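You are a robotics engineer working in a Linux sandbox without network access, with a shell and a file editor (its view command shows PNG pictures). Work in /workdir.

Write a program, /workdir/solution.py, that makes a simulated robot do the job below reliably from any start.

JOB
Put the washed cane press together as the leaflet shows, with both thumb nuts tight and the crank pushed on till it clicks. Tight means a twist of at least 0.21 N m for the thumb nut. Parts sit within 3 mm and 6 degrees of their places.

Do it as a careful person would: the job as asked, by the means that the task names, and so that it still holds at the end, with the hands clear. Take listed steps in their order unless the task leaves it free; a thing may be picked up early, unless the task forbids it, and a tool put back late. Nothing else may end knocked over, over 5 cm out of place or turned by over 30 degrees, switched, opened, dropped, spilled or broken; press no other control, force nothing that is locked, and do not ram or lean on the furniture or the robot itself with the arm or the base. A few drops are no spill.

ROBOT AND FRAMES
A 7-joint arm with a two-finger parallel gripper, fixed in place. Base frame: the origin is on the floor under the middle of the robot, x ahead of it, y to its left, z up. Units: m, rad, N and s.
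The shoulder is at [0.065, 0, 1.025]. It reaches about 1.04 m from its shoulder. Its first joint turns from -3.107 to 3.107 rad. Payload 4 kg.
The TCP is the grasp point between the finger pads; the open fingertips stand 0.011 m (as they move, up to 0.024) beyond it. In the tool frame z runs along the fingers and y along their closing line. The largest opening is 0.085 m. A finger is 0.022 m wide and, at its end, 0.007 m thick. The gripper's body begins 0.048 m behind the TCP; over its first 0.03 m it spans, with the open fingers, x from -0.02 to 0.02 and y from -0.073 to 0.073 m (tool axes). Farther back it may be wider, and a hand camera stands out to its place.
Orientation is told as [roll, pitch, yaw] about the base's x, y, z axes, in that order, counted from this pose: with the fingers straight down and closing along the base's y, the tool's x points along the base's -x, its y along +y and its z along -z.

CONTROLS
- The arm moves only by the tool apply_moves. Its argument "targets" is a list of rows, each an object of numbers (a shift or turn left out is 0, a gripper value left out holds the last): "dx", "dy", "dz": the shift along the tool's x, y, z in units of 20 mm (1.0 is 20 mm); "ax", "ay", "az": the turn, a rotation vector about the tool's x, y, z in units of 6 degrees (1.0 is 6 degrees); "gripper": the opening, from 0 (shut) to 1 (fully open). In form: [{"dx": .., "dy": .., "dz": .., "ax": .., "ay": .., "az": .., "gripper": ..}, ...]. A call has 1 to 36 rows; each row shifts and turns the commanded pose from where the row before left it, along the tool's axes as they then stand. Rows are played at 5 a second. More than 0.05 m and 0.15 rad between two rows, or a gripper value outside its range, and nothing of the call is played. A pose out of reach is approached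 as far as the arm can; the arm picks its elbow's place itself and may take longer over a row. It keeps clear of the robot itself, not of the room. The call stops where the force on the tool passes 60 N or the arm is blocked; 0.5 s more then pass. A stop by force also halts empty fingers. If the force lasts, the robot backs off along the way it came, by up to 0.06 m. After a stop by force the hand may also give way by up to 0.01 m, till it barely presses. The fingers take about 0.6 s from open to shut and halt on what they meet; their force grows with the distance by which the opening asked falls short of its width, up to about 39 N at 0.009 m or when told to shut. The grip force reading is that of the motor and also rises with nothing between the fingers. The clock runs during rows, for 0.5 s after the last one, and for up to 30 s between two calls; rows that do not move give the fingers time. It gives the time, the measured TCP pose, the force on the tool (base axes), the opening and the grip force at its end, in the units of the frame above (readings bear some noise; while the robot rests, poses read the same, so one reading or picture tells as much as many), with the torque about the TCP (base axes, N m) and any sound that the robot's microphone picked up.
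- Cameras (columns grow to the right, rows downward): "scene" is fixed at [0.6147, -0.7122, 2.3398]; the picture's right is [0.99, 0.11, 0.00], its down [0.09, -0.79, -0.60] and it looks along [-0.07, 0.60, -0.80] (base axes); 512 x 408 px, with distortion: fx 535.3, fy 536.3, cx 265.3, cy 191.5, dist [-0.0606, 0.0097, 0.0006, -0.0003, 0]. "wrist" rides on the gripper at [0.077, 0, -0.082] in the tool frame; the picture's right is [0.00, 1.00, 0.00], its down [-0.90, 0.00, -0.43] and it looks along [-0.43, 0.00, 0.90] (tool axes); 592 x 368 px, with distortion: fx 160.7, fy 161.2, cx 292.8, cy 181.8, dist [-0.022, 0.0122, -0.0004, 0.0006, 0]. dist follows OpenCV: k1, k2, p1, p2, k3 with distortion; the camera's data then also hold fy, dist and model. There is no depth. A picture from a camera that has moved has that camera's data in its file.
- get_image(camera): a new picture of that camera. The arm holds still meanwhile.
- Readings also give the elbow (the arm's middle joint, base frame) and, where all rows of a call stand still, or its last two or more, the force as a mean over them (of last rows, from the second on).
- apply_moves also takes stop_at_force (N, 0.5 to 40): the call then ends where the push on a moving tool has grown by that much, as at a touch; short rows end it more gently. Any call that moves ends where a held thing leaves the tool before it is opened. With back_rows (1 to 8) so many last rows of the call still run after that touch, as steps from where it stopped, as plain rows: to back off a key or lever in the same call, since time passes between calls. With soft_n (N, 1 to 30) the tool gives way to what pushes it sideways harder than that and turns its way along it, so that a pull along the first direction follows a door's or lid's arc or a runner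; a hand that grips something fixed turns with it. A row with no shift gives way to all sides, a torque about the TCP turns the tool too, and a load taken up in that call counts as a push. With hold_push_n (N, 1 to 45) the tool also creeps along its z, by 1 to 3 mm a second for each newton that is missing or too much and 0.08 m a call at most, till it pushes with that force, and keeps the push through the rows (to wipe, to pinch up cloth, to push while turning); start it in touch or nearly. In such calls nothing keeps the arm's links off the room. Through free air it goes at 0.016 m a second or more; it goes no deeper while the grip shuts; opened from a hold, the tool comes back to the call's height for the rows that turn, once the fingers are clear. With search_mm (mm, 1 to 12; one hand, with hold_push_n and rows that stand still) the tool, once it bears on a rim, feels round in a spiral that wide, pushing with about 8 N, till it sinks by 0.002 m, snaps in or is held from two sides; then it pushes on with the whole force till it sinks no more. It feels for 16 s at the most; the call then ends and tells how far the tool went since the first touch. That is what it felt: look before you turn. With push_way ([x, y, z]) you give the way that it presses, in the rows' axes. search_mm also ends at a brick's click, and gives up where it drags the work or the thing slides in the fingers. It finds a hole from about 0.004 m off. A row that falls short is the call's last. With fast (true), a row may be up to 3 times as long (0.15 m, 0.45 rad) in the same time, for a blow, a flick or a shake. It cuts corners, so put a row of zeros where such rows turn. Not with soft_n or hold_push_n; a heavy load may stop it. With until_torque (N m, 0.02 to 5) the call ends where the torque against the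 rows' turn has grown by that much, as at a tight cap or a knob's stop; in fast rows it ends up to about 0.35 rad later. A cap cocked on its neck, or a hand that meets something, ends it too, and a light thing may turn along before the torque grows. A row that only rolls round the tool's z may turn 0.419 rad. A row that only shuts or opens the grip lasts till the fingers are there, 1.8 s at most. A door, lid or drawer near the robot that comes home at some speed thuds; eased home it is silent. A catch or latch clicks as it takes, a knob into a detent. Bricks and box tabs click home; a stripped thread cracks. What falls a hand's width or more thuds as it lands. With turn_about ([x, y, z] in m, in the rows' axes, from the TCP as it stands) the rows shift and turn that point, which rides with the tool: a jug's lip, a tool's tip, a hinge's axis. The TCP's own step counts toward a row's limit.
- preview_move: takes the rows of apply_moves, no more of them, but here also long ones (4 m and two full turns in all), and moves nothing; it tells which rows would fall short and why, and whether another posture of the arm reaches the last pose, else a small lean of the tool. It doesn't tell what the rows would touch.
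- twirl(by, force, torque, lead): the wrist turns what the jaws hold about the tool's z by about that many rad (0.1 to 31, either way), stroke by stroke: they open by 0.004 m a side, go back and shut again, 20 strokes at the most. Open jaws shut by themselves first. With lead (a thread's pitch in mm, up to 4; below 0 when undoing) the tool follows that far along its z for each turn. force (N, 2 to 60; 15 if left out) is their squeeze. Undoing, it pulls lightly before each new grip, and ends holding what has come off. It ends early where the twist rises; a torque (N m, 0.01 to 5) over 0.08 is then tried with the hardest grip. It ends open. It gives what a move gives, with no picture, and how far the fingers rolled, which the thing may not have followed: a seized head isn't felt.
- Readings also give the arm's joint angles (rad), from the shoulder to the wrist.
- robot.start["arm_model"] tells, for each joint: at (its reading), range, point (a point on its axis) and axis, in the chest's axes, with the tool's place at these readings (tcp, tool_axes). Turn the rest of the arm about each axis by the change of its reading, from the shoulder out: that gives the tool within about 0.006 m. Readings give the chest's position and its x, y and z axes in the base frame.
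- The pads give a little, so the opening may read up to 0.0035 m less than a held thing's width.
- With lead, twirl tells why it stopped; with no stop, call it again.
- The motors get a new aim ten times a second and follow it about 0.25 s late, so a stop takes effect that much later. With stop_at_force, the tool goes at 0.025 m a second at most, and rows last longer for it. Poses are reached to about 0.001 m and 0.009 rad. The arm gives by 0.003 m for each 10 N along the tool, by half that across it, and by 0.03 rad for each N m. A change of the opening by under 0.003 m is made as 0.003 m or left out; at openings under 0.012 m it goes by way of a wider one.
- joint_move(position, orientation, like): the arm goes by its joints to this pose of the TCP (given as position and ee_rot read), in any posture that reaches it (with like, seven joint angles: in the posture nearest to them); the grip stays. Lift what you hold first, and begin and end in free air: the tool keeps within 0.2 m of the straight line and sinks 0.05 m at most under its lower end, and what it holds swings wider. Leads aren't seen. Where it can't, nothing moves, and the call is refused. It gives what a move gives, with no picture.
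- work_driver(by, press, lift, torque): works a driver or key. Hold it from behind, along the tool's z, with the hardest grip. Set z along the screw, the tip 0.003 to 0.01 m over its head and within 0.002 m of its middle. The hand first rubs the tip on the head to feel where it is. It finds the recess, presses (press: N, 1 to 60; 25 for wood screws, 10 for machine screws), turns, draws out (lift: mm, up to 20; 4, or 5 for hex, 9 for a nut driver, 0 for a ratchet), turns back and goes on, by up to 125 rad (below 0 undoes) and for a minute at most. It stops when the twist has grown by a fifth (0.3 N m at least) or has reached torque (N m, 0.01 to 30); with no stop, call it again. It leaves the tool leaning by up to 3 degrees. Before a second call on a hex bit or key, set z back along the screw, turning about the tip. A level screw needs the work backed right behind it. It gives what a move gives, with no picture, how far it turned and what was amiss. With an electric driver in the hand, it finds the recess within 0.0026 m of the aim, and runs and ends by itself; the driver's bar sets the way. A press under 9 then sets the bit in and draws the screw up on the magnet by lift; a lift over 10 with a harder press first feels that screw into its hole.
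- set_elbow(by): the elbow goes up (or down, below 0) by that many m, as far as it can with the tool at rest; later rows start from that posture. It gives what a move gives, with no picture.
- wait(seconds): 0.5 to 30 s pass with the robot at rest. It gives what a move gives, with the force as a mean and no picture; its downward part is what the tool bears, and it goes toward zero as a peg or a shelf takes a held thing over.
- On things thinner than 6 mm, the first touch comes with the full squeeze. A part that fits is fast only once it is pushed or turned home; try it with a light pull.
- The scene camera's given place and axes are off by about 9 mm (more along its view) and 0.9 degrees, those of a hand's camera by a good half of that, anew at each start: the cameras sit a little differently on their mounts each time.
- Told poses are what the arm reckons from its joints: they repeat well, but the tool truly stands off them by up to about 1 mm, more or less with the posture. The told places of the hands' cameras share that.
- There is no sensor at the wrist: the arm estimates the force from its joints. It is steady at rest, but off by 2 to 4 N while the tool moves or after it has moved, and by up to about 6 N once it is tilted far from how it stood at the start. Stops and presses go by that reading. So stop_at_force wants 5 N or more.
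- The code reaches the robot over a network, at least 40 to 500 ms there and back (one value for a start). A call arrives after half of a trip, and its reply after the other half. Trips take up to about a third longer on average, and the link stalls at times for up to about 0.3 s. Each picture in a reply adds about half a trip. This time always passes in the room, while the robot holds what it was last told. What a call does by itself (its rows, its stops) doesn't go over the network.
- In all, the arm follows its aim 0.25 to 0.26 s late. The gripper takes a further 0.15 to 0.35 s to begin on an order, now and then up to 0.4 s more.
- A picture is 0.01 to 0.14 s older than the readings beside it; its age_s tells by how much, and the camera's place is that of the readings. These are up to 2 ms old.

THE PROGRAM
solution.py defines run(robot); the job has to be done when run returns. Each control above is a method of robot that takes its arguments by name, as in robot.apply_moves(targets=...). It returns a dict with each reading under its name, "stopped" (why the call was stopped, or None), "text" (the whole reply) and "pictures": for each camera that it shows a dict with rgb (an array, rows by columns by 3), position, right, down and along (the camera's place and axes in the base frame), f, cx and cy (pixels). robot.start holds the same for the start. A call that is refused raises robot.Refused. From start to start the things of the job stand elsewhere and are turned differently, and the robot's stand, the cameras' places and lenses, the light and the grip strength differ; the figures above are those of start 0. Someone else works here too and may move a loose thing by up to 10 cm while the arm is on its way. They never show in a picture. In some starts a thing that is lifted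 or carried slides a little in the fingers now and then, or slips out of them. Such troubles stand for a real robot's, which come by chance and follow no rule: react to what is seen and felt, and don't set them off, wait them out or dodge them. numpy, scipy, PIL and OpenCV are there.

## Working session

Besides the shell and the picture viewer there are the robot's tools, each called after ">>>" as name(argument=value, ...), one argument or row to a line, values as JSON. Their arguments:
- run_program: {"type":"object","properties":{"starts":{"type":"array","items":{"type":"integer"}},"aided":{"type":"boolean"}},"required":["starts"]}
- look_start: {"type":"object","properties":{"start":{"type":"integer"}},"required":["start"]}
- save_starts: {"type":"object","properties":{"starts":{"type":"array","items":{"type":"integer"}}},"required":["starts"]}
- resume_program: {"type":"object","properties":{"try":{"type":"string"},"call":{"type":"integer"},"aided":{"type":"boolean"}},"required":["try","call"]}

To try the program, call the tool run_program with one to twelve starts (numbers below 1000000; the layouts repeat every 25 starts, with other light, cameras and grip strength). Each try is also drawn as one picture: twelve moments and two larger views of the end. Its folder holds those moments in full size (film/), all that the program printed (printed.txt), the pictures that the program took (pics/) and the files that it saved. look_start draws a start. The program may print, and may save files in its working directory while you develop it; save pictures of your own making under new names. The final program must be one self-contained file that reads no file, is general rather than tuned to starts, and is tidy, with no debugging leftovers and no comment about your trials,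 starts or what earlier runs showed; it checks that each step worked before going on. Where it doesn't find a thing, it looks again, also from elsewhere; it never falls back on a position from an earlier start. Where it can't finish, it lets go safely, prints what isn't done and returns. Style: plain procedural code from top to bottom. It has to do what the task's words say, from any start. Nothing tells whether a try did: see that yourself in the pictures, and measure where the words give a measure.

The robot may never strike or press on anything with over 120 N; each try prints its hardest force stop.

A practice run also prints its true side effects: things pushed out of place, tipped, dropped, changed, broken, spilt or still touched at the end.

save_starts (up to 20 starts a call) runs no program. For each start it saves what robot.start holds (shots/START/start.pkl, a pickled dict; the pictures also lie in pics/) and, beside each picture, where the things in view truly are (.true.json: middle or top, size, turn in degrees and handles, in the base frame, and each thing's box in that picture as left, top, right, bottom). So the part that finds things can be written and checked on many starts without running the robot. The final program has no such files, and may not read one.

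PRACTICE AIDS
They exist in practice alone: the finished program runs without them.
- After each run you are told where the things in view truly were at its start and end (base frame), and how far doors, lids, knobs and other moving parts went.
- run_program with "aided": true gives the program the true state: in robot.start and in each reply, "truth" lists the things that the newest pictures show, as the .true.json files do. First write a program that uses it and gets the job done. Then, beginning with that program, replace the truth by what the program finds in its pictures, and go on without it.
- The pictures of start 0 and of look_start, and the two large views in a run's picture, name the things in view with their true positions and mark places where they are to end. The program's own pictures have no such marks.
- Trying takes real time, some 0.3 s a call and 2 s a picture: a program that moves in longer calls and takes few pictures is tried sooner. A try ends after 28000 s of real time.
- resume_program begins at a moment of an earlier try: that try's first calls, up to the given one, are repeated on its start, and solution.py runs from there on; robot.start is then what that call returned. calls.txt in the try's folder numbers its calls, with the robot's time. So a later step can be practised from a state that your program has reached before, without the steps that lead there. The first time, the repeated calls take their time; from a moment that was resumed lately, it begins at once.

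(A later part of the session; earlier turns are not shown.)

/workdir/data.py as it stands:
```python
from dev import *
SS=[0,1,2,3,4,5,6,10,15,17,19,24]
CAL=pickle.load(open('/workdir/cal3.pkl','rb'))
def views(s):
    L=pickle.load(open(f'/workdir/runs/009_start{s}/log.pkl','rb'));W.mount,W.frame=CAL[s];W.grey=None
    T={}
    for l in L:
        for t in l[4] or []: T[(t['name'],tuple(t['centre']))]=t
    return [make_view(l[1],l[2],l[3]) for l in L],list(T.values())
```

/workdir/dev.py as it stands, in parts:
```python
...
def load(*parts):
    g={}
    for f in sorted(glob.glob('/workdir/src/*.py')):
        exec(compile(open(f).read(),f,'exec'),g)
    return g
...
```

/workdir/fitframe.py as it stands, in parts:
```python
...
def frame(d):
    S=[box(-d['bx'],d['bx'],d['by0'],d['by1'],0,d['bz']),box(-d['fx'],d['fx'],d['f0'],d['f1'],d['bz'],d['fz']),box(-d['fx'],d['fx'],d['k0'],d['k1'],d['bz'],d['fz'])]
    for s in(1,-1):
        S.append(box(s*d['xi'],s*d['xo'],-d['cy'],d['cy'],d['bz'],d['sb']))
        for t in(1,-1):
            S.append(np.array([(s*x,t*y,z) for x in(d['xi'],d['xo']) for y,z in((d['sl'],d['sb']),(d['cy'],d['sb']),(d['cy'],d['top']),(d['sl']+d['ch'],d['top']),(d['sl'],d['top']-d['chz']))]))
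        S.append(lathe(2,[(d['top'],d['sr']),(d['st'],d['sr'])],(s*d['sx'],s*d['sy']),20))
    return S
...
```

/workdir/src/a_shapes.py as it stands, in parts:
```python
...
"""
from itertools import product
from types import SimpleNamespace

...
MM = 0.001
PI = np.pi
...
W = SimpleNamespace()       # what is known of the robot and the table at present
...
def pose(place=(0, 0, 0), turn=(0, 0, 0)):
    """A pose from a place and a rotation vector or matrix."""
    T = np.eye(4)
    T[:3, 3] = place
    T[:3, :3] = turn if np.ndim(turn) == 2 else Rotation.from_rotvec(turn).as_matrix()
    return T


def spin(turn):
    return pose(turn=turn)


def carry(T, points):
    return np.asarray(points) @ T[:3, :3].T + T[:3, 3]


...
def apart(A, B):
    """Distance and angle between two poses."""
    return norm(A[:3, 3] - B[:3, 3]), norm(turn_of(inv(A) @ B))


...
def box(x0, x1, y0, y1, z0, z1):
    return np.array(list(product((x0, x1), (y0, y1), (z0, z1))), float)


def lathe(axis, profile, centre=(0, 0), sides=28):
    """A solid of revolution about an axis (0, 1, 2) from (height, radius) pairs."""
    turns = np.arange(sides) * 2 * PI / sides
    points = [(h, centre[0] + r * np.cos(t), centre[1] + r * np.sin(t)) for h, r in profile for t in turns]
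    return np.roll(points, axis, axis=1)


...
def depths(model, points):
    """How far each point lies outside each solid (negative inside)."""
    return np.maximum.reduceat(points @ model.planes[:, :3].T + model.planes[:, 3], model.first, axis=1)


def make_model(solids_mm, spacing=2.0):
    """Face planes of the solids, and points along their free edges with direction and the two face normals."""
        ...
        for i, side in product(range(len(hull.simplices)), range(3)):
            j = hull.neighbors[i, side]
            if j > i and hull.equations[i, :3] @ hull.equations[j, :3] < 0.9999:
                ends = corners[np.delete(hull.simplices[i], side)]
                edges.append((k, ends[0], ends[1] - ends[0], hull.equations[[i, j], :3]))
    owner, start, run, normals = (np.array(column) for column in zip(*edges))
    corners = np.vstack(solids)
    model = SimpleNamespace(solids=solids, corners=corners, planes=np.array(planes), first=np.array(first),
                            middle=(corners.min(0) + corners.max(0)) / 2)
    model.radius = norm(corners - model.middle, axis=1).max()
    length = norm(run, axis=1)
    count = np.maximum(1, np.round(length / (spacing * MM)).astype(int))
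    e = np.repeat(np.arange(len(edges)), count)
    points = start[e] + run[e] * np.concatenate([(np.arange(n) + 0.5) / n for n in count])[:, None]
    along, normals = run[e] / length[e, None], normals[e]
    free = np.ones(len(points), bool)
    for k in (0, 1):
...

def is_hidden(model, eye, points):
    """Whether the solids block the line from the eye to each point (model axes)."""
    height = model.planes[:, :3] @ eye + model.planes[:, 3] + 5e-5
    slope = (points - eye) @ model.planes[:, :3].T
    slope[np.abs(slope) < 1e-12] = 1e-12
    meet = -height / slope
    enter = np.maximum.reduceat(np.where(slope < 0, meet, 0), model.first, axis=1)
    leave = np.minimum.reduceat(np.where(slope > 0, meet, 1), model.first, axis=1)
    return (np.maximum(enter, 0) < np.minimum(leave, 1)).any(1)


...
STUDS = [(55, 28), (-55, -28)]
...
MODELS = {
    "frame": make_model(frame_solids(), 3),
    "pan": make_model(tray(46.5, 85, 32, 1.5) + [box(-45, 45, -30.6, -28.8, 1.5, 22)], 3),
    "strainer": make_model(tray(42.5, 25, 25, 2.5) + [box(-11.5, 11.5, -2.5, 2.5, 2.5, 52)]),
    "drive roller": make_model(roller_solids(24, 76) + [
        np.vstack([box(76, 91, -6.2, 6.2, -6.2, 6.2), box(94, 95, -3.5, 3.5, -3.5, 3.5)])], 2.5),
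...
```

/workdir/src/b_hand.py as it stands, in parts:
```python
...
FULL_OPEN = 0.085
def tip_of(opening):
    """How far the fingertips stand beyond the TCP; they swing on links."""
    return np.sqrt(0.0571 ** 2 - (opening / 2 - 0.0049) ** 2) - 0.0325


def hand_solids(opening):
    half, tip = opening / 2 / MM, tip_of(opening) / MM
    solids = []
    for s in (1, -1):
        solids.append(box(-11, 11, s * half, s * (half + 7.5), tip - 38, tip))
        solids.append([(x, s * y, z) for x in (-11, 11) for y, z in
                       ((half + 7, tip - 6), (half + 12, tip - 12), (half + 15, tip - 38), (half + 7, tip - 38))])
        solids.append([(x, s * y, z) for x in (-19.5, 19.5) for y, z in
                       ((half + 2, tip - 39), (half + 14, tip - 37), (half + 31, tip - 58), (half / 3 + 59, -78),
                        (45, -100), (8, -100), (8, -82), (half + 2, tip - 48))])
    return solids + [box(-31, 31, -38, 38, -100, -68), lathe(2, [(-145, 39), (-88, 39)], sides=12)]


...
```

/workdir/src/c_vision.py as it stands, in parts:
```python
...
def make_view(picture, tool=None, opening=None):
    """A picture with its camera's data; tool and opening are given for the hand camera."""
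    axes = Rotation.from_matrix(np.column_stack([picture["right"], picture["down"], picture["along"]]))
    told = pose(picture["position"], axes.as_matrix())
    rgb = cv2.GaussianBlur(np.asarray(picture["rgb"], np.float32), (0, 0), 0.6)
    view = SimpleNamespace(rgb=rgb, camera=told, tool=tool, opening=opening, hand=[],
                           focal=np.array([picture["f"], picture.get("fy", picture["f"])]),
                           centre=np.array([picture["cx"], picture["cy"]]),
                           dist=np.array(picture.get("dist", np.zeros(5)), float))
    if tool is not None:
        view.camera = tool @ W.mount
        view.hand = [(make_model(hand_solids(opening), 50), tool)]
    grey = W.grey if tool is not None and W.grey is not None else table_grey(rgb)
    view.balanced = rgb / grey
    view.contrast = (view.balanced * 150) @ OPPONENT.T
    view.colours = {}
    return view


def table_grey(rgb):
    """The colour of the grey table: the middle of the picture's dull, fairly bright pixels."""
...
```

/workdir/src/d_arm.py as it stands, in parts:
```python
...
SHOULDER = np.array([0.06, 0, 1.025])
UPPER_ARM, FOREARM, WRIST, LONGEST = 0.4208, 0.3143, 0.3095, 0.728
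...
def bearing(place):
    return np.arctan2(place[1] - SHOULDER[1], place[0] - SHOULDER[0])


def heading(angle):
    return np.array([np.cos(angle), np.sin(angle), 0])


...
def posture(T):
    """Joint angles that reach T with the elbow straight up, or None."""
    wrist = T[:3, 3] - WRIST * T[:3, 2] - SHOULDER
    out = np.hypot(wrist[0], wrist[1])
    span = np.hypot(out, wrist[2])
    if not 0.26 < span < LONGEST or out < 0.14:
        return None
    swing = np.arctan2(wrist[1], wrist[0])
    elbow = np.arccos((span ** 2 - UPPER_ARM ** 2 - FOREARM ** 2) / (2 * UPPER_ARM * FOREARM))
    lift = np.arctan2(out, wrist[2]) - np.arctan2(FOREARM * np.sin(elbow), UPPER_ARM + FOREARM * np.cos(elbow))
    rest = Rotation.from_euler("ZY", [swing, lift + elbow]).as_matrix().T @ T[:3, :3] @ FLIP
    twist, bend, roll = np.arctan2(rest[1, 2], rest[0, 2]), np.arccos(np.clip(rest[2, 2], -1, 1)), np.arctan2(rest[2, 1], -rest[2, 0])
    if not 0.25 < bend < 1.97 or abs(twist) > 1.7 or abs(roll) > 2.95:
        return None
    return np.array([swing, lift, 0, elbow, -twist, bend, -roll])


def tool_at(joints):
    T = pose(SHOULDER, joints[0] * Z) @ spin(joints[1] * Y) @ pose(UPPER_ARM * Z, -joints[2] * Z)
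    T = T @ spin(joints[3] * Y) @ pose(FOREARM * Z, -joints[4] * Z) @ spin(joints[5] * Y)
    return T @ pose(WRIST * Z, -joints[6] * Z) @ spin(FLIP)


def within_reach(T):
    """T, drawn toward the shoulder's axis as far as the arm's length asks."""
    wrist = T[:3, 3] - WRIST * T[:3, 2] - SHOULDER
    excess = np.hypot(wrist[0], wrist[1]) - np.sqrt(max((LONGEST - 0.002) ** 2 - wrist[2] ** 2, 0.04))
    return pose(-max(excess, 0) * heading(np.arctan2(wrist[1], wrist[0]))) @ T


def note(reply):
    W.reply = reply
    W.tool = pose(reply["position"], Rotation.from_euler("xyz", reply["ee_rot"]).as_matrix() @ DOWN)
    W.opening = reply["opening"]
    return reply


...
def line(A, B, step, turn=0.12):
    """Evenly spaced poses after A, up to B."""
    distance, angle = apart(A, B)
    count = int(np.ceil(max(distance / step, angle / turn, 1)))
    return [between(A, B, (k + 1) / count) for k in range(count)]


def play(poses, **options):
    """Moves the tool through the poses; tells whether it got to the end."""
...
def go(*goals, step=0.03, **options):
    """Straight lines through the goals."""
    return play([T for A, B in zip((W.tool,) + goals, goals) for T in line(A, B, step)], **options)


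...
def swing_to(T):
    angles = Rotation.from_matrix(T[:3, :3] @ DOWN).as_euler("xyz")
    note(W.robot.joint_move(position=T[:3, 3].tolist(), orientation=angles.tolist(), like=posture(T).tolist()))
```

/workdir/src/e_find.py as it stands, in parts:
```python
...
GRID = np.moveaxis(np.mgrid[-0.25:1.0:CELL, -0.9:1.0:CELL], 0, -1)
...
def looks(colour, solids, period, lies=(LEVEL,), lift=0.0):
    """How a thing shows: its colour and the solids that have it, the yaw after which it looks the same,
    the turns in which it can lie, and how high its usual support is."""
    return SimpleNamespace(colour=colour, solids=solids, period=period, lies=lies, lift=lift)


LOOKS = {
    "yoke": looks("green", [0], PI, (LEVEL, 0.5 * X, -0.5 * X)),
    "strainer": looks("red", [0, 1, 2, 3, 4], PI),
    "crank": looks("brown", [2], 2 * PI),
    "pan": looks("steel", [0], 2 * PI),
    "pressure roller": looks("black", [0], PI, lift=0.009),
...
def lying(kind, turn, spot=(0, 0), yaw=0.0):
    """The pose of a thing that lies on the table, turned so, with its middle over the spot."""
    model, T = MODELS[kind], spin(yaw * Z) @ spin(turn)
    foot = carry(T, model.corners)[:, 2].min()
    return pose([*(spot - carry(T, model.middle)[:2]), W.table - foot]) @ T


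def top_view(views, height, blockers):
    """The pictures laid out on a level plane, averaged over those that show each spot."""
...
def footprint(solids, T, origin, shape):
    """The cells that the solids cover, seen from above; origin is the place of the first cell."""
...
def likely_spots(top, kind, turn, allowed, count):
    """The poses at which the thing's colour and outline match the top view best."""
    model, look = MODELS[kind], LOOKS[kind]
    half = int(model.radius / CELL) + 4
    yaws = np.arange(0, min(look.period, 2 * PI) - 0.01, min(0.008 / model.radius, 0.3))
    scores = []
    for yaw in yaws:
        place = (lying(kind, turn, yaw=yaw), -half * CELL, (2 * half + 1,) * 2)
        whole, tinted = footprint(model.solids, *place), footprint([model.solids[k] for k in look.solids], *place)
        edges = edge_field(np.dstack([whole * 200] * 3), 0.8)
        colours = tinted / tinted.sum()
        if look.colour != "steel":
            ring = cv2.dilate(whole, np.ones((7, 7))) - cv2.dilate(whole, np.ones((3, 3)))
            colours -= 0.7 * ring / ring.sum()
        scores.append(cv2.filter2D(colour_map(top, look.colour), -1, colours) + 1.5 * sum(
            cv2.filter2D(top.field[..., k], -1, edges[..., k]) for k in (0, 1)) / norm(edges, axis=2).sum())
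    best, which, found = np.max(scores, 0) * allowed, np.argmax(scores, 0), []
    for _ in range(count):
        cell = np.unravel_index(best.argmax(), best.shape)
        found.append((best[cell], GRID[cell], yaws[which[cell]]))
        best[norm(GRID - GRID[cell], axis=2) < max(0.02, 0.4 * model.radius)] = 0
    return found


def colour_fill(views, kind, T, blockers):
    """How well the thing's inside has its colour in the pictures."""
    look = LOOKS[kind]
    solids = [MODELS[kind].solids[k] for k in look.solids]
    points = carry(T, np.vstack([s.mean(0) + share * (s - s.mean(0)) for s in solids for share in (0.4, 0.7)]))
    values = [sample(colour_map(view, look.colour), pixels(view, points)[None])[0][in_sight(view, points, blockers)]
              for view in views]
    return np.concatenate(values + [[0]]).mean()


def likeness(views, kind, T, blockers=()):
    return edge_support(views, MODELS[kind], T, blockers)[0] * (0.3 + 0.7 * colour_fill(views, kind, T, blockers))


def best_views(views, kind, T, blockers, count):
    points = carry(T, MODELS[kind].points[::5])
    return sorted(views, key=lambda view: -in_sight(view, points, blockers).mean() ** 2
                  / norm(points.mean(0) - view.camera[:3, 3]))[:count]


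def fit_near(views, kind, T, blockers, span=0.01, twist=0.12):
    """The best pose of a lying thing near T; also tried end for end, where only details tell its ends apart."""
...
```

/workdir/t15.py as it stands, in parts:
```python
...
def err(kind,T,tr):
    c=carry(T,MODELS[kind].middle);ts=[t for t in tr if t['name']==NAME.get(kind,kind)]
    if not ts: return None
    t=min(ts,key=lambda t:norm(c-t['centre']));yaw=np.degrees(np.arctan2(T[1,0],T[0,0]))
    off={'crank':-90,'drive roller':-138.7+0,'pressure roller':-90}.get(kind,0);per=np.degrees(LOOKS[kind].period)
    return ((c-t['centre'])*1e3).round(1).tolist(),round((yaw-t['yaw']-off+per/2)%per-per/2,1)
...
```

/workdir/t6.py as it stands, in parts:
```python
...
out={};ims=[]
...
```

```bash
cd /workdir; python - <<'E'
s=open('src/a_shapes.py').read()
s=s.replace("from itertools import product\n","from functools import lru_cache\nfrom itertools import product\n")
s=s.replace('''def is_hidden(''','''def gap(first, A, second, B):
    """About how far two models stand apart at the poses A and B; below zero they overlap."""
    least = 0.03
    for model, other, T in ((first, second, inv(A) @ B), (second, first, inv(B) @ A)):
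        points = carry(T, other.points)
        points = points[(np.abs(points - model.middle) < model.half + least).all(1)]
        least = depths(model, points).min(initial=least)
    return least


def is_hidden(''')
s=s.replace('''                            middle=(corners.min(0) + corners.max(0)) / 2)''','''                            middle=(corners.min(0) + corners.max(0)) / 2, half=np.ptp(corners, axis=0) / 2)''')
open('src/a_shapes.py','w').write(s)
s=open('src/b_hand.py').read()
s=s.replace('''def hand_solids(opening):
    half, tip''','''@lru_cache
def hand_model(opening, whole=True):
    """The fingers and the gripper's body; if whole, also the cameras and the wrist."""
    half, tip''')
s=s.replace('''    return solids + [box(-31, 31, -38, 38, -100, -68), lathe(2, [(-145, 39), (-88, 39)], sides=12)]
''','''    solids += [box(-31, 31, -38, 38, -100, -68), lathe(2, [(-145, 39), (-88, 39)], sides=12)]
    if whole:
        solids += [box(30, 100, -15, 15, -112, -80), box(30, 80, -46, 46, -168, -138), box(-60, -30, -15, 15, -140, -95),
                   lathe(2, [(-360, 46), (-145, 46)], sides=12)]
    return make_model(solids, 4 if whole else 50)
''')
open('src/b_hand.py','w').write(s)
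s=open('src/c_vision.py').read()
s=s.replace("make_model(hand_solids(opening), 50)","hand_model(round(opening, 3), False)")
s=s.replace('''    grey = W.grey if tool is not None and W.grey is not None else table_grey(rgb)
    view.balanced = rgb / grey''','''    grey = table_grey(rgb)
    view.balanced = rgb / (grey if tool is None or W.tint is None else W.tint * grey.mean())''')
open('src/c_vision.py','w').write(s)
s=open('src/d_arm.py').read()
i=s.index("    twist, bend, roll =");j=s.index("def tool_at")
s=s[:i]+'''    side = 1 if rest[0, 2] > 0 else -1
    twist, roll = np.arctan2(side * rest[1, 2], side * rest[0, 2]), np.arctan2(side * rest[2, 1], -side * rest[2, 0])
    bend = side * np.arccos(np.clip(rest[2, 2], -1, 1))
    return np.array([swing, lift, 0, elbow, -twist, bend, -roll]) if abs(bend) < 1.99 and abs(roll) < 2.97 else None


'''+s[j:]
s=s.replace("if not 0.26 < span < LONGEST or out < 0.14:","if not 0.25 < span < LONGEST or out < 0.14:")
s+='''

def settle(goal):
    """Goes to a nearby pose in free air and takes out what the arm falls short by."""
    for _ in range(3):
        go(goal, step=0.01)
        distance, angle = apart(W.tool, goal)
        if distance < 0.0006 and angle < 0.006:
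            return


def look():
    note(W.robot.wait(seconds=0.5))
    return make_view(W.robot.get_image(camera="wrist")["pictures"]["wrist"], W.tool, W.opening)
'''
open('src/d_arm.py','w').write(s)
s=open('src/e_find.py').read()
s=s.replace('''    solids = [MODELS[kind].solids[k] for k in look.solids]
    points = carry(T, np.vstack([s.mean(0) + share * (s - s.mean(0)) for s in solids for share in (0.4, 0.7)]))
''','''    mixer = np.random.default_rng(0)
    points = carry(T, np.vstack([0.2 * corners.mean(0) + 0.8 * mixer.dirichlet([1.5 / len(corners)] * len(corners), 60) @ corners
                                 for corners in (MODELS[kind].solids[k] for k in look.solids)]))
''')
s=s.replace("look = LOOKS[kind]","shows = LOOKS[kind]").replace("model, look = MODELS","model, shows = MODELS").replace("look.","shows.")
s+='''

def solid_things(*but):
    """Model and pose of all that stands on the table or in the press."""
    return [(MODELS[thing.kind], thing.pose) for thing in W.things
            if thing.pose is not None and thing is not W.held and all(thing is not other for other in but)]


def middle_of(thing):
    return carry(thing.pose, MODELS[thing.kind].middle)


def search(views, things, near=None):
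    """Looks for these things in the pictures, anywhere in reach or only round a place, and sets their poses."""
    tops = {}
    region = (norm(GRID - SHOULDER[:2], axis=2) > 0.18) & (norm(GRID - SHOULDER[:2], axis=2) < 0.95)
    region &= norm(GRID - W.frame[:2, 3], axis=2) < 0.75 if near is None else norm(GRID - near[:2], axis=2) < 0.18
    for thing in things:
        thing.pose = None
    for thing in things:
        kind, shows, blockers = thing.kind, LOOKS[thing.kind], solid_things()
        height = 0.03 if MODELS[kind].half[2] > 0.0135 else 0.012
        if height not in tops:
            tops[height] = top_view(views, W.table + height, blockers)
        free = region.astype(np.float32)
        if shows.colour != "wood":
            for other in W.things:
                if other.pose is not None and other is not W.held and LOOKS[other.kind].colour != "wood":
                    free *= 1 - footprint(MODELS[other.kind].solids, other.pose, GRID[0, 0], free.shape)
        spots = [(score, pose(shows.lift * Z) @ lying(kind, turn, spot, yaw))
                 for turn in shows.lies for score, spot, yaw in likely_spots(tops[height], kind, turn, free, 4)]
        thing.score = 0.3
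        for count, (_, T) in enumerate(sorted(spots, key=lambda pair: -pair[0])):
            clearest = best_views(views, kind, T, blockers, 4)
            T = fit_near(clearest, kind, T, blockers)
            score = likeness(clearest, kind, T, blockers)
            if score > thing.score:
                thing.score, thing.pose = score, T
            if thing.score > 0.45 and count + 1 >= len(shows.lies):
                break
'''
s=s.replace('''LOOKS = {
''','''LOOKS = {
    "frame": looks("green", [0], 2 * PI),
''')
open('src/e_find.py','w').write(s)
E
sed -i 's/W.grey=None/W.tint=None/g' data.py t10.py t12.py
cat > t16.py <<'E'
from t15 import *
def things():
    W.held=None;W.table=W.frame[2,3]
    W.things=[SimpleNamespace(kind='frame',pose=W.frame)]+[SimpleNamespace(kind=k,pose=None) for k in ('yoke','strainer','crank','pan','pressure roller','drive roller','block','block','nut','nut','cradle','yoke rest')]
if __name__=='__main__':
  for s in map(int,sys.argv[1:]):
    V,tr=views(s);things();t=time.time();search(V,W.things[1:])
    print(s,'%.0fs'%(time.time()-t),*['%s %.2f %s'%(h.kind[:5],h.score,'NONE' if h.pose is None else (lambda e:'?' if e is None else '%.0f/%.0f'%(norm(e[0]),e[1]))(err(h.kind,h.pose,tr))) for h in W.things[1:]],sep=' | ')
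    pickle.dump(W.things,open(f'v/things{s}.pkl','wb'))
E
sed -i "s/-138.7+0/-147.3/; s/'pressure roller':-90/'pressure roller':-98.7/" t15.py
export OMP_NUM_THREADS=1 OPENBLAS_NUM_THREADS=1; python t16.py 0 1 2 3 4 5 > a.txt & python t16.py 6 10 15 17 19 24 > b.txt; wait; cat a.txt b.txt
```

```text
0 | 16s | yoke 0.66 1/0 | strai 0.54 1/0 | crank 0.72 1/-0 | pan 0.63 2/-0 | press 0.56 1/-0 | drive 0.51 1/-1 | block 0.46 1/-1 | block 0.52 1/0 | nut 0.67 1/-2 | nut 0.63 0/3 | cradl 0.58 2/-0 | yoke  0.72 1/-0
1 | 16s | yoke 0.72 2/0 | strai 0.57 1/-1 | crank 0.64 0/-0 | pan 0.64 1/0 | press 0.64 1/-0 | drive 0.53 3/-0 | block 0.59 0/-0 | block 0.53 1/1 | nut 0.70 1/-2 | nut 0.62 0/-2 | cradl 0.64 1/0 | yoke  0.57 1/-0
2 | 18s | yoke 0.71 2/1 | strai 0.47 1/1 | crank 0.62 1/0 | pan 0.62 2/0 | press 0.57 2/-0 | drive 0.43 1/1 | block 0.50 2/-2 | block 0.45 1/1 | nut 0.54 1/3 | nut 0.69 1/-2 | cradl 0.59 1/-0 | yoke  0.30 NONE
3 | 16s | yoke 0.64 1/-0 | strai 0.62 1/0 | crank 0.71 1/0 | pan 0.61 1/-0 | press 0.67 1/0 | drive 0.60 2/-0 | block 0.51 1/-1 | block 0.37 1/0 | nut 0.70 2/-1 | nut 0.68 1/-1 | cradl 0.67 1/0 | yoke  0.75 1/-0
4 | 17s | yoke 0.45 2/-0 | strai 0.53 1/-0 | crank 0.60 1/0 | pan 0.59 2/0 | press 0.59 0/0 | drive 0.47 2/0 | block 0.45 0/1 | block 0.53 0/-1 | nut 0.62 1/0 | nut 0.50 1/2 | cradl 0.53 1/-0 | yoke  0.70 1/-0
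5 | 17s | yoke 0.60 0/-0 | strai 0.58 1/-0 | crank 0.72 1/0 | pan 0.47 6/0 | press 0.67 1/-0 | drive 0.58 1/0 | block 0.58 1/-1 | block 0.42 2/1 | nut 0.79 1/-3 | nut 0.76 1/-2 | cradl 0.70 1/-0 | yoke  0.77 0/-0
6 | 16s | yoke 0.64 2/0 | strai 0.57 0/0 | crank 0.71 0/-0 | pan 0.61 1/0 | press 0.65 0/-0 | drive 0.51 1/-0 | block 0.60 1/2 | block 0.55 1/-1 | nut 0.73 1/-1 | nut 0.70 1/-1 | cradl 0.65 1/0 | yoke  0.70 1/-1
10 | 16s | yoke 0.67 2/-0 | strai 0.55 2/-0 | crank 0.67 1/-0 | pan 0.61 2/-0 | press 0.61 1/-1 | drive 0.50 2/-0 | block 0.63 1/-0 | block 0.46 1/-1 | nut 0.67 2/3 | nut 0.66 0/-0 | cradl 0.59 2/-0 | yoke  0.66 2/-0
15 | 16s | yoke 0.59 2/0 | strai 0.51 1/0 | crank 0.60 1/1 | pan 0.54 2/-1 | press 0.57 1/0 | drive 0.46 2/0 | block 0.45 1/1 | block 0.43 1/1 | nut 0.57 1/2 | nut 0.56 1/-1 | cradl 0.58 1/-1 | yoke  0.56 2/-1
17 | 17s | yoke 0.69 1/0 | strai 0.65 0/0 | crank 0.69 1/-0 | pan 0.62 1/1 | press 0.68 2/0 | drive 0.63 0/-0 | block 0.58 2/-0 | block 0.44 2/1 | nut 0.72 2/3 | nut 0.73 1/-1 | cradl 0.68 2/0 | yoke  0.76 1/-0
19 | 16s | yoke 0.63 2/0 | strai 0.53 2/0 | crank 0.65 1/1 | pan 0.63 1/0 | press 0.65 1/0 | drive 0.51 1/0 | block 0.48 1/1 | block 0.57 1/1 | nut 0.69 2/3 | nut 0.64 1/1 | cradl 0.61 1/1 | yoke  0.66 1/0
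24 | 16s | yoke 0.64 1/-0 | strai 0.59 1/0 | crank 0.72 0/-0 | pan 0.67 2/0 | press 0.61 1/-0 | drive 0.57 2/-0 | block 0.63 1/-1 | block 0.54 1/-2 | nut 0.71 0/-2 | nut 0.78 0/-2 | cradl 0.60 1/0 | yoke  0.74 0/-0
```

```bash
cd /workdir; cat > src/f_plan.py <<'E'


# ---------------------------------------------------------------- grips and ways

def pinch(point, closing, width, bite, room=16, cost=0.0):
    """A place to hold a part (mm): the point between the pads, their closing line, the part's width there,
    how far below the point the fingers may reach, and by how much they open beyond the width."""
    return SimpleNamespace(point=np.array(point) * MM, closing=closing, width=width * MM, bite=bite * MM,
                           opening=min((width + room) * MM, FULL_OPEN), cost=cost)


PINCHES = {
    "pan": [pinch((0, -84.2, 22), Y, 1.5, 14, 22)],
    "strainer": [pinch((0, 0, 44), X, 23, 12), pinch((0, 0, 44), Y, 5, 12)],
    "drive roller": [pinch((0, 0, 0), Y, 48, 12, 14)],
    "block": [pinch((0, 0, 27), X, 23, 7.5)],
    "pressure roller": [pinch((0, 0, 0), Y, 46, 12, 14)],
    "yoke": [pinch((0, 0, 22), Y, 12.6, 11), pinch((0, 0, 22), X, 41, 11, cost=0.1)],
    "nut": [pinch((0, 0, 11), heading(k * PI / 6), 31.5, 7, 14) for k in range(6)],
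    "crank": [pinch((8.5, 0, 0), Y, 26, 10.5, 14), pinch((55, 82, 0), Y, 25, 10, 14, 0.5)],
}


def grips_of(kind):
    """Each pinch with the camera on either side and with leans about the closing line; poses in the part's axes."""
    grips = []
    for spot, side, lean in product(PINCHES[kind], (1, -1), np.radians(np.arange(-48, 49, 6))):
        along = Rotation.from_rotvec(lean * spot.closing).apply(-Z)
        depth = (spot.bite - 0.011 * abs(np.sin(lean))) / np.cos(lean)
        axes = np.column_stack([np.cross(side * spot.closing, along), side * spot.closing, along])
        grips.append(SimpleNamespace(**vars(spot), pose=pose(spot.point + along * (depth - tip_of(spot.width)), axes)))
    return grips


def lean_of(T):
    return np.arccos(np.clip(-T[2, 2], -1, 1))


def way_up(T, height):
    """Poses from T straight up to the height, drawn in where the arm's length asks."""
    rise = max(height - T[2, 3], 0)
    way = [within_reach(pose(h * Z) @ T) for h in np.linspace(0, rise, 2 + int(rise / 0.03))]
    crowding = 0.36 - norm(way[-1][:2, 3] - SHOULDER[:2])
    if crowding > 0:
        way += line(way[-1], pose(crowding * heading(bearing(way[-1][:3, 3]))) @ way[-1], 0.03)
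    return way


def backed_off(T, distance):
    """T moved in the plane of the pads, as steeply upward as that allows."""
    up = Z - T[2, 1] * T[:3, 1]
    return within_reach(pose(distance * up / norm(up)) @ T)


def clearance(model, poses, obstacles):
    """The least gap between a model at these poses and the obstacles or the table."""
    least = 0.03
    for T in poses:
        corners = carry(T, model.corners)
        least = min(least, corners[:, 2].min() - W.table + 0.002)
        for other, P in obstacles:
            others = carry(P, other.corners)
            if (corners.min(0) < others.max(0) + least).all() and (others.min(0) < corners.max(0) + least).all():
                least = min(least, gap(model, T, other, P))
        if least < 0:
            break
    return least


def strain(T):
    """How awkward a tool pose is for the arm; infinite where the arm can't work."""
    joints = posture(T)
    if joints is None or (T[:3, 3] - WRIST * T[:3, 2])[2] < W.table + 0.24:
        return np.inf
    outward = -T[:3, 2] @ heading(bearing(T[:3, 3]))
    return (lean_of(T) ** 2 + 2 * max(abs(joints[6]) - 2.4, 0) ** 2 + 2 * max(0.35 - abs(joints[5]), 0)
            + 2 * max(0.4 - joints[3], 0) + 0.02 * abs(joints[6]) + 2 * max(outward - 0.3, 0))


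def way_gap(T, grip, part, obstacles):
    """The least gap on the way between T and carrying height, with the open hand or with the part in it."""
    way = [T, backed_off(T, 0.015)] + way_up(backed_off(T, 0.03), W.table + 0.31)
    if any(posture(step) is None for step in way):
        return -1
    model = MODELS[part]
    return min(clearance(hand_model(grip.opening), way[:3], [(model, T @ inv(grip.pose))]) + 0.002,
               clearance(hand_model(grip.width), way[:1], obstacles), clearance(hand_model(grip.opening), way, obstacles))


def plan_grip(thing, seats):
    """The easiest grip that both takes the thing from where it lies and sets it on one of the seats."""
    obstacles, options = solid_things(thing), []
    for grip in grips_of(thing.kind):
        cost = grip.cost + strain(thing.pose @ grip.pose)
        if cost < np.inf:
            options += [(cost + strain(seat @ grip.pose), grip, seat) for seat in seats]
    best, best_cost = None, np.inf
    for cost, grip, seat in sorted(options, key=lambda option: option[0]):
        if cost >= best_cost:
            break
        if not hasattr(grip, "gap"):
            grip.gap = way_gap(thing.pose @ grip.pose, grip, thing.kind, obstacles)
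        if grip.gap > 0.001:
            least = min(grip.gap, way_gap(seat @ grip.pose, grip, thing.kind, obstacles))
            cost += 150 * max(0.006 - least, 0)
            if least > 0.001 and cost < best_cost:
                best, best_cost = (grip, seat), cost
    return best


def travel(goal):
    """Up, across by the joints at a height that clears the press, and down to the goal."""
    corners = hand_model(round(W.opening, 3), False).corners
    if W.held is not None:
        corners = np.vstack([corners, carry(W.in_hand, MODELS[W.held.kind].corners)])
    for height in W.table + np.arange(0.27, 0.47, 0.015):
        up, down = way_up(W.tool, height), way_up(goal, height)
        start = W.reply["joint angles"] if posture(up[-1]) is None else posture(up[-1])
        if min(carry(tool_at(q), corners)[:, 2].min() for q in np.linspace(start, posture(down[-1]), 15)) > W.table + 0.25:
            break
    if W.tool[2, 3] < height - 0.002 or len(up) > 2:
        play(up[1:])
    swing_to(down[-1])
    if apart(down[-1], goal)[0] > 0.002:
        play(down[-2::-1])
E
cat > t17.py <<'E'
from t16 import *
def seat(x,y,z,turn=LEVEL): return W.frame@pose(np.array([x,y,z])*MM,turn)
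def seats(kind,n):
    if kind=='pan': return [seat(0,-28.5,10)]
    if kind=='strainer': return [seat(0,-85.5,11.5,a*Z) for a in(0,PI)]
    if kind=='drive roller': return [seat(0,0,116)]
    if kind=='block': return [seat(55*(1-2*n),0,124,a*Z) for a in(0,PI)]
    if kind=='pressure roller': return [seat(0,0,169,a*Z) for a in(0,PI)]
    if kind=='yoke': return [seat(0,0,198,a*Z) for a in(0,PI)]
    if kind=='nut': return [seat(*STUDS[n],206,a*Z) for a in np.arange(12)*PI/6]
    if kind=='crank': return [seat(70,0,116)]
if __name__=='__main__':
  for s in SS:
    W.mount,W.frame=CAL[s];things();W.things=pickle.load(open(f'v/things{s}.pkl','rb'));out=[];t=time.time()
    for kind in('pan','strainer','drive roller','block','pressure roller','yoke','nut','crank'):
        for n,h in enumerate([h for h in W.things if h.kind==kind]):
            S=seats(kind,n);p=plan_grip(h,S)
            if p is None: out.append(kind[:5]+' NONE');h.pose=S[0];continue
            g,st=p
            out.append('%s w%.0f l%.0f/%.0f g%.0f/%.0f'%(kind[:3],g.width*1e3,np.degrees(lean_of(h.pose@g.pose)),np.degrees(lean_of(st@g.pose)),g.gap*1e3,1e3*way_gap(st@g.pose,g,kind,solid_things(h))));h.pose=st
    print(s,'%.0fs'%(time.time()-t),*out,sep='|')
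E
python t17.py
```

```text
0|7s|pan w2 l0/0 g9/3|str w5 l0/0 g9/8|dri w48 l0/0 g9/7|blo w23 l6/6 g10/4|blo w23 l48/48 g4/4|press NONE|yok w13 l30/30 g6/6|nut w32 l0/0 g6/4|nut w32 l0/0 g6/4|cra w25 l6/6 g5/9
1|7s|pan w2 l0/0 g9/3|str w5 l0/0 g9/8|dri w48 l0/0 g9/7|blo w23 l6/6 g10/4|blo w23 l6/6 g10/4|pre w46 l0/0 g9/9|yok w13 l3/6 g6/6|nut w32 l0/0 g6/4|nut w32 l0/0 g6/4|cra w25 l6/6 g5/9
2|10s|pan w2 l0/0 g8/3|str w5 l0/0 g9/8|dri w48 l0/0 g9/7|blo w23 l6/6 g10/4|blo w23 l6/6 g5/4|pre w46 l0/0 g9/9|yok w13 l0/0 g6/6|nut w32 l0/0 g6/4|nut w32 l0/0 g6/4|cra w25 l0/0 g5/9
3|7s|pan NONE|str w5 l12/12 g8/5|dri w48 l0/0 g9/7|blo w23 l6/6 g10/4|blo w23 l6/6 g7/4|pre w46 l6/6 g9/9|yok w13 l0/0 g6/6|nut w32 l0/0 g6/4|nut w32 l0/0 g6/4|cra w25 l0/0 g5/9
4|6s|pan w2 l6/6 g9/3|str w5 l0/0 g9/8|dri w48 l0/0 g9/7|blo w23 l6/6 g10/4|blo w23 l6/6 g10/4|pre w46 l0/0 g9/9|yok w13 l1/0 g6/6|nut w32 l0/0 g6/4|nut w32 l6/6 g6/4|cra w25 l0/0 g5/9
5|6s|pan w2 l0/0 g9/3|str w5 l0/0 g9/8|dri w48 l0/0 g9/7|blo w23 l6/6 g10/4|blo w23 l6/6 g9/4|pre w46 l6/6 g9/9|yok w13 l0/0 g6/6|nut w32 l0/0 g6/4|nut w32 l6/6 g6/4|cra w25 l0/0 g5/9
6|7s|pan w2 l0/0 g9/3|str w5 l6/6 g9/6|dri w48 l0/0 g9/7|blo w23 l6/6 g10/4|blo w23 l6/6 g7/4|pre w46 l0/0 g9/9|yok w41 l1/30 g8/8|nut w32 l0/0 g6/4|nut w32 l0/0 g6/4|cra w25 l0/0 g4/9
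10|5s|pan w2 l0/0 g9/3|str w5 l0/0 g9/8|dri w48 l0/0 g9/7|blo w23 l6/6 g10/4|blo w23 l6/6 g10/4|pre w46 l0/0 g9/9|yok w41 l17/12 g8/8|nut w32 l6/6 g6/4|nut w32 l0/0 g6/4|cra w25 l0/0 g6/9
15|7s|pan w2 l0/0 g9/3|str w5 l0/0 g9/8|dri w48 l0/0 g9/7|blo w23 l6/6 g10/4|blo w23 l18/18 g3/4|pre w46 l0/0 g9/9|yok w41 l5/24 g8/8|nut w32 l0/0 g6/4|nut w32 l0/0 g6/4|cra w25 l0/0 g5/9
17|5s|pan w2 l6/6 g9/3|str w5 l0/0 g9/8|dri w48 l0/0 g9/7|blo w23 l6/6 g10/4|blo w23 l6/6 g10/4|pre w46 l0/0 g9/9|yok w41 l11/18 g8/8|nut w32 l0/0 g6/4|nut w32 l18/18 g5/4|cra w25 l0/0 g5/9
19|7s|pan w2 l0/0 g9/3|str w5 l0/0 g9/8|dri w48 l0/0 g9/7|blo w23 l6/6 g10/4|blo w23 l6/6 g10/4|pre w46 l0/0 g9/9|yok w13 l12/12 g6/6|nut w32 l0/0 g6/4|nut w32 l0/0 g6/4|cra w25 l0/0 g5/9
24|6s|pan w2 l0/0 g9/3|str w5 l0/0 g9/8|dri w48 l0/0 g9/7|blo w23 l6/6 g10/4|blo w23 l6/6 g10/4|pre w46 l18/18 g9/9|yok w41 l7/36 g7/7|nut w32 l0/0 g6/4|nut w32 l0/0 g6/4|cra w25 l0/0 g4/9
```

```bash
cd /workdir; python - <<'E'
s=open('src/f_plan.py').read()
i=s.index('def pinch');j=s.index('def lean_of')
s=s[:i]+'''def pinch(point, closing, width, bite, room=16, cost=0.0, way=-Z):
    """A place to hold a part (mm): the point between the pads, their closing line, the part's width there,
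    how far beyond the point the fingers may reach along their way, and how much wider they open."""
    return SimpleNamespace(point=np.array(point) * MM, closing=closing, width=width * MM, bite=bite * MM,
                           opening=min((width + room) * MM, FULL_OPEN), cost=cost, way=way)


def roller_pinches(width):
    return [pinch((0, 0, 0), np.cos(a) * Y + np.sin(a) * Z, width, 12 - 14 * abs(a), 14, abs(a),
                  np.sin(a) * Y - np.cos(a) * Z) for a in (0, 0.2, -0.2, 0.35, -0.35)]


PINCHES = {
    "pan": [pinch((0, -84.2, 22), Y, 1.5, 14, 22), pinch((0, -29.7, 14), Y, 1.8, 8, 22, 1),
            pinch((45.7, 0, 22), X, 1.5, 14, 22, 1), pinch((-45.7, 0, 22), X, 1.5, 14, 22, 1)],
    "strainer": [pinch((0, 0, 44), Y, 5, 12), pinch((0, 0, 44), X, 23, 12, cost=0.1)],
    "drive roller": roller_pinches(48),
    "block": [pinch((0, 0, 27), X, 23, 7.5, 14), pinch((0, 0, 24), Y, 28, 10, 14, 1)],
    "pressure roller": roller_pinches(46),
    "yoke": [pinch((0, 0, 22), Y, 12.6, 11), pinch((0, 0, 22), X, 41, 11, cost=0.1)],
    "nut": [pinch((0, 0, 11), heading(k * PI / 6), 31.5, 7, 14) for k in range(6)],
    "crank": [pinch((8.5, 0, 0), Y, 26, 10.5, 14), pinch((55, 82, 0), Y, 25, 10, 14, 2)],
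}


def grips_of(kind):
    """Each pinch with the camera on either side and with leans about the closing line; poses in the part's axes."""
    grips = []
    for spot, side, lean in product(PINCHES[kind], (1, -1), np.radians(np.arange(-48, 49, 6))):
        along = Rotation.from_rotvec(lean * spot.closing).apply(spot.way)
        depth = (spot.bite - 0.011 * abs(np.sin(lean))) / np.cos(lean)
        axes = np.column_stack([np.cross(side * spot.closing, along), side * spot.closing, along])
        grips.append(SimpleNamespace(**vars(spot), pose=pose(spot.point + along * (depth - tip_of(spot.width)), axes)))
    return grips


'''+s[j:]
open('src/f_plan.py','w').write(s)
s=open('t17.py').read()
s=s.replace("return [seat(0,0,169,a*Z) for a in(0,PI)]","return [seat(0,0,169,a*Z)@spin(b*X) for a in(0,PI) for b in(0,.2,-.2,.35,-.35)]")
open('t17.py','w').write(s)
E
python t17.py | cut -c1-250; cat > t18.py <<'E'
from t17 import *
s=3;W.mount,W.frame=CAL[s];things();W.things=pickle.load(open(f'v/things{s}.pkl','rb'));h=W.things[4]
for g in grips_of('pan')[:34][::2]:
    T=h.pose@g.pose;print(round(lean_of(T),2),strain(T),way_gap(T,g,'pan',solid_things(h)),strain(seats('pan',0)[0]@g.pose),way_gap(seats('pan',0)[0]@g.pose,g,'pan',solid_things(h)),[(t.kind,round(clearance(hand_model(g.opening),[T],[(MODELS[t.kind],t.pose)]),3)) for t in W.things if t is not h and clearance(hand_model(g.opening),[T],[(MODELS[t.kind],t.pose)])<.005])
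E
python t18.py
```

```text
0|7s|pan w2 l0/0 g9/3|str w5 l0/0 g9/8|dri w48 l0/0 g9/7|blo w23 l6/6 g9/4|blo w23 l48/48 g5/4|pre w46 l13/6 g9/9|yok w13 l30/30 g6/6|nut w32 l0/0 g6/4|nut w32 l0/0 g6/4|cra w25 l6/6 g5/9
1|7s|pan w2 l0/0 g9/3|str w5 l0/0 g9/8|dri w48 l0/0 g9/7|blo w23 l6/6 g9/4|blo w23 l6/6 g9/4|pre w46 l0/0 g9/9|yok w13 l3/6 g6/6|nut w32 l0/0 g6/4|nut w32 l0/0 g6/4|cra w25 l6/6 g5/9
2|7s|pan w2 l0/0 g8/3|str w5 l0/0 g9/8|dri w48 l0/0 g9/7|blo w23 l6/6 g9/4|blo w23 l6/6 g5/4|pre w46 l0/0 g9/9|yok w13 l0/0 g6/6|nut w32 l0/0 g6/4|nut w32 l0/0 g6/4|cra w25 l0/0 g5/9
3|8s|pan NONE|str w5 l12/12 g8/5|dri w48 l0/0 g9/7|blo w23 l6/6 g9/4|blo w23 l6/6 g7/4|pre w46 l6/6 g9/9|yok w13 l0/0 g6/6|nut w32 l0/0 g6/4|nut w32 l0/0 g6/4|cra w25 l0/0 g5/9
4|7s|pan w2 l6/6 g9/3|str w5 l0/0 g9/8|dri w48 l0/0 g9/7|blo w23 l6/6 g9/4|blo w23 l6/6 g9/4|pre w46 l0/0 g9/9|yok w13 l1/0 g6/6|nut w32 l0/0 g6/4|nut w32 l6/6 g6/4|cra w25 l0/0 g5/9
5|6s|pan w2 l0/0 g9/3|str w5 l0/0 g9/8|dri w48 l0/0 g9/7|blo w23 l6/6 g9/4|blo w23 l6/6 g9/4|pre w46 l6/6 g9/9|yok w13 l0/0 g6/6|nut w32 l0/0 g6/4|nut w32 l6/6 g6/4|cra w25 l0/0 g5/9
6|7s|pan w2 l0/0 g9/3|str w5 l6/6 g9/6|dri w48 l0/0 g9/7|blo w23 l6/6 g9/4|blo w23 l6/6 g7/4|pre w46 l0/0 g9/9|yok w41 l1/30 g8/8|nut w32 l0/0 g6/4|nut w32 l0/0 g6/4|cra w25 l0/0 g4/9
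10|5s|pan w2 l0/0 g9/3|str w5 l0/0 g9/8|dri w48 l0/0 g9/7|blo w23 l6/6 g9/4|blo w23 l6/6 g9/4|pre w46 l0/0 g9/9|yok w41 l17/12 g8/8|nut w32 l6/6 g6/4|nut w32 l0/0 g6/4|cra w25 l0/0 g6/9
15|7s|pan w2 l0/0 g9/3|str w5 l0/0 g9/8|dri w48 l0/0 g9/7|blo w23 l6/6 g9/4|blo w23 l18/18 g3/4|pre w46 l0/0 g9/9|yok w41 l5/24 g8/8|nut w32 l0/0 g6/4|nut w32 l0/0 g6/4|cra w25 l0/0 g5/9
17|5s|pan w2 l6/6 g9/3|str w5 l0/0 g9/8|dri w48 l0/0 g9/7|blo w23 l6/6 g9/4|blo w23 l6/6 g9/4|pre w46 l0/0 g9/9|yok w41 l11/18 g8/8|nut w32 l0/0 g6/4|nut w32 l18/18 g5/4|cra w25 l0/0 g5/9
19|6s|pan w2 l0/0 g9/3|str w5 l0/0 g9/8|dri w48 l0/0 g9/7|blo w23 l6/6 g9/4|blo w23 l6/6 g9/4|pre w46 l0/0 g9/9|yok w13 l12/12 g6/6|nut w32 l0/0 g6/4|nut w32 l0/0 g6/4|cra w25 l0/0 g5/9
24|6s|pan w2 l0/0 g9/3|str w5 l0/0 g9/8|dri w48 l0/0 g9/7|blo w23 l6/6 g9/4|blo w23 l6/6 g9/4|pre w46 l18/18 g9/9|yok w41 l7/36 g7/7|nut w32 l0/0 g6/4|nut w32 l0/0 g6/4|cra w25 l0/0 g4/9
0.84 inf -1 0.7125600182272153 0.003008730355392517 [('frame', np.float64(0.001))]
0.63 inf -1 0.4088981854567721 0.002926818389805394 [('frame', np.float64(0.001))]
0.42 0.34751535455211674 0.0005951075884323594 0.19500381493395055 0.0029694821861461235 [('frame', np.float64(0.001))]
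0.21 0.23921012023840127 -0.0002910092632048278 0.07129636758217602 0.0029598544429702833 [('frame', np.float64(-0.0))]
0.0 0.07698670337356184 -0.0025450962120392336 0.03615974898271945 0.0034999903334552857 [('frame', np.float64(-0.003))]
0.21 0.29191440073169533 -0.0025470470329991713 0.08676532716481192 0.002959854442970398 [('frame', np.float64(-0.003))]
0.42 0.60726120283595 -0.0025663109205402105 0.2225560307278061 0.002969482186145867 [('frame', np.float64(-0.003))]
0.63 1.1876829567210678 -1 0.4739516817765264 0.002926818389805611 [('frame', np.float64(-0.001))]
0.84 inf -1 0.8340439012725828 0.0030087303553925776 [('frame', np.float64(-0.001))]
0.73 0.5399690930046491 0.0005951075884324149 0.6579891638095794 0.0030669151425584407 [('frame', np.float64(0.001))]
0.52 0.2786442924275628 0.0005951075884324149 0.3219856120099551 0.0030904803234594776 [('frame', np.float64(0.001))]
0.31 0.35794501348636454 0.0002714983450168868 0.1392292499939385 0.003179497430034664 [('frame', np.float64(0.0))]
0.1 0.02773314236797222 -0.0012905012326027976 0.042214409211100715 0.0033856053121229593 [('frame', np.float64(-0.001))]
0.1 0.021078097839055808 -0.002541491747381301 0.03361832757813253 0.0033856053121230703 [('frame', np.float64(-0.003))]
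0.31 0.10629997775896165 -0.0025553382531155414 0.11534548204803738 0.0031794974300346605 [('frame', np.float64(-0.003))]
0.52 0.4968400438882693 -0.0020667627866593208 0.2869846822873782 0.003090480323459467 [('frame', np.float64(-0.002))]
0.73 1.038901390068204 -1 0.5477644705939975 0.003066915142558607 [('frame', np.float64(-0.002)), ('yoke', np.float64(-0.003))]
```

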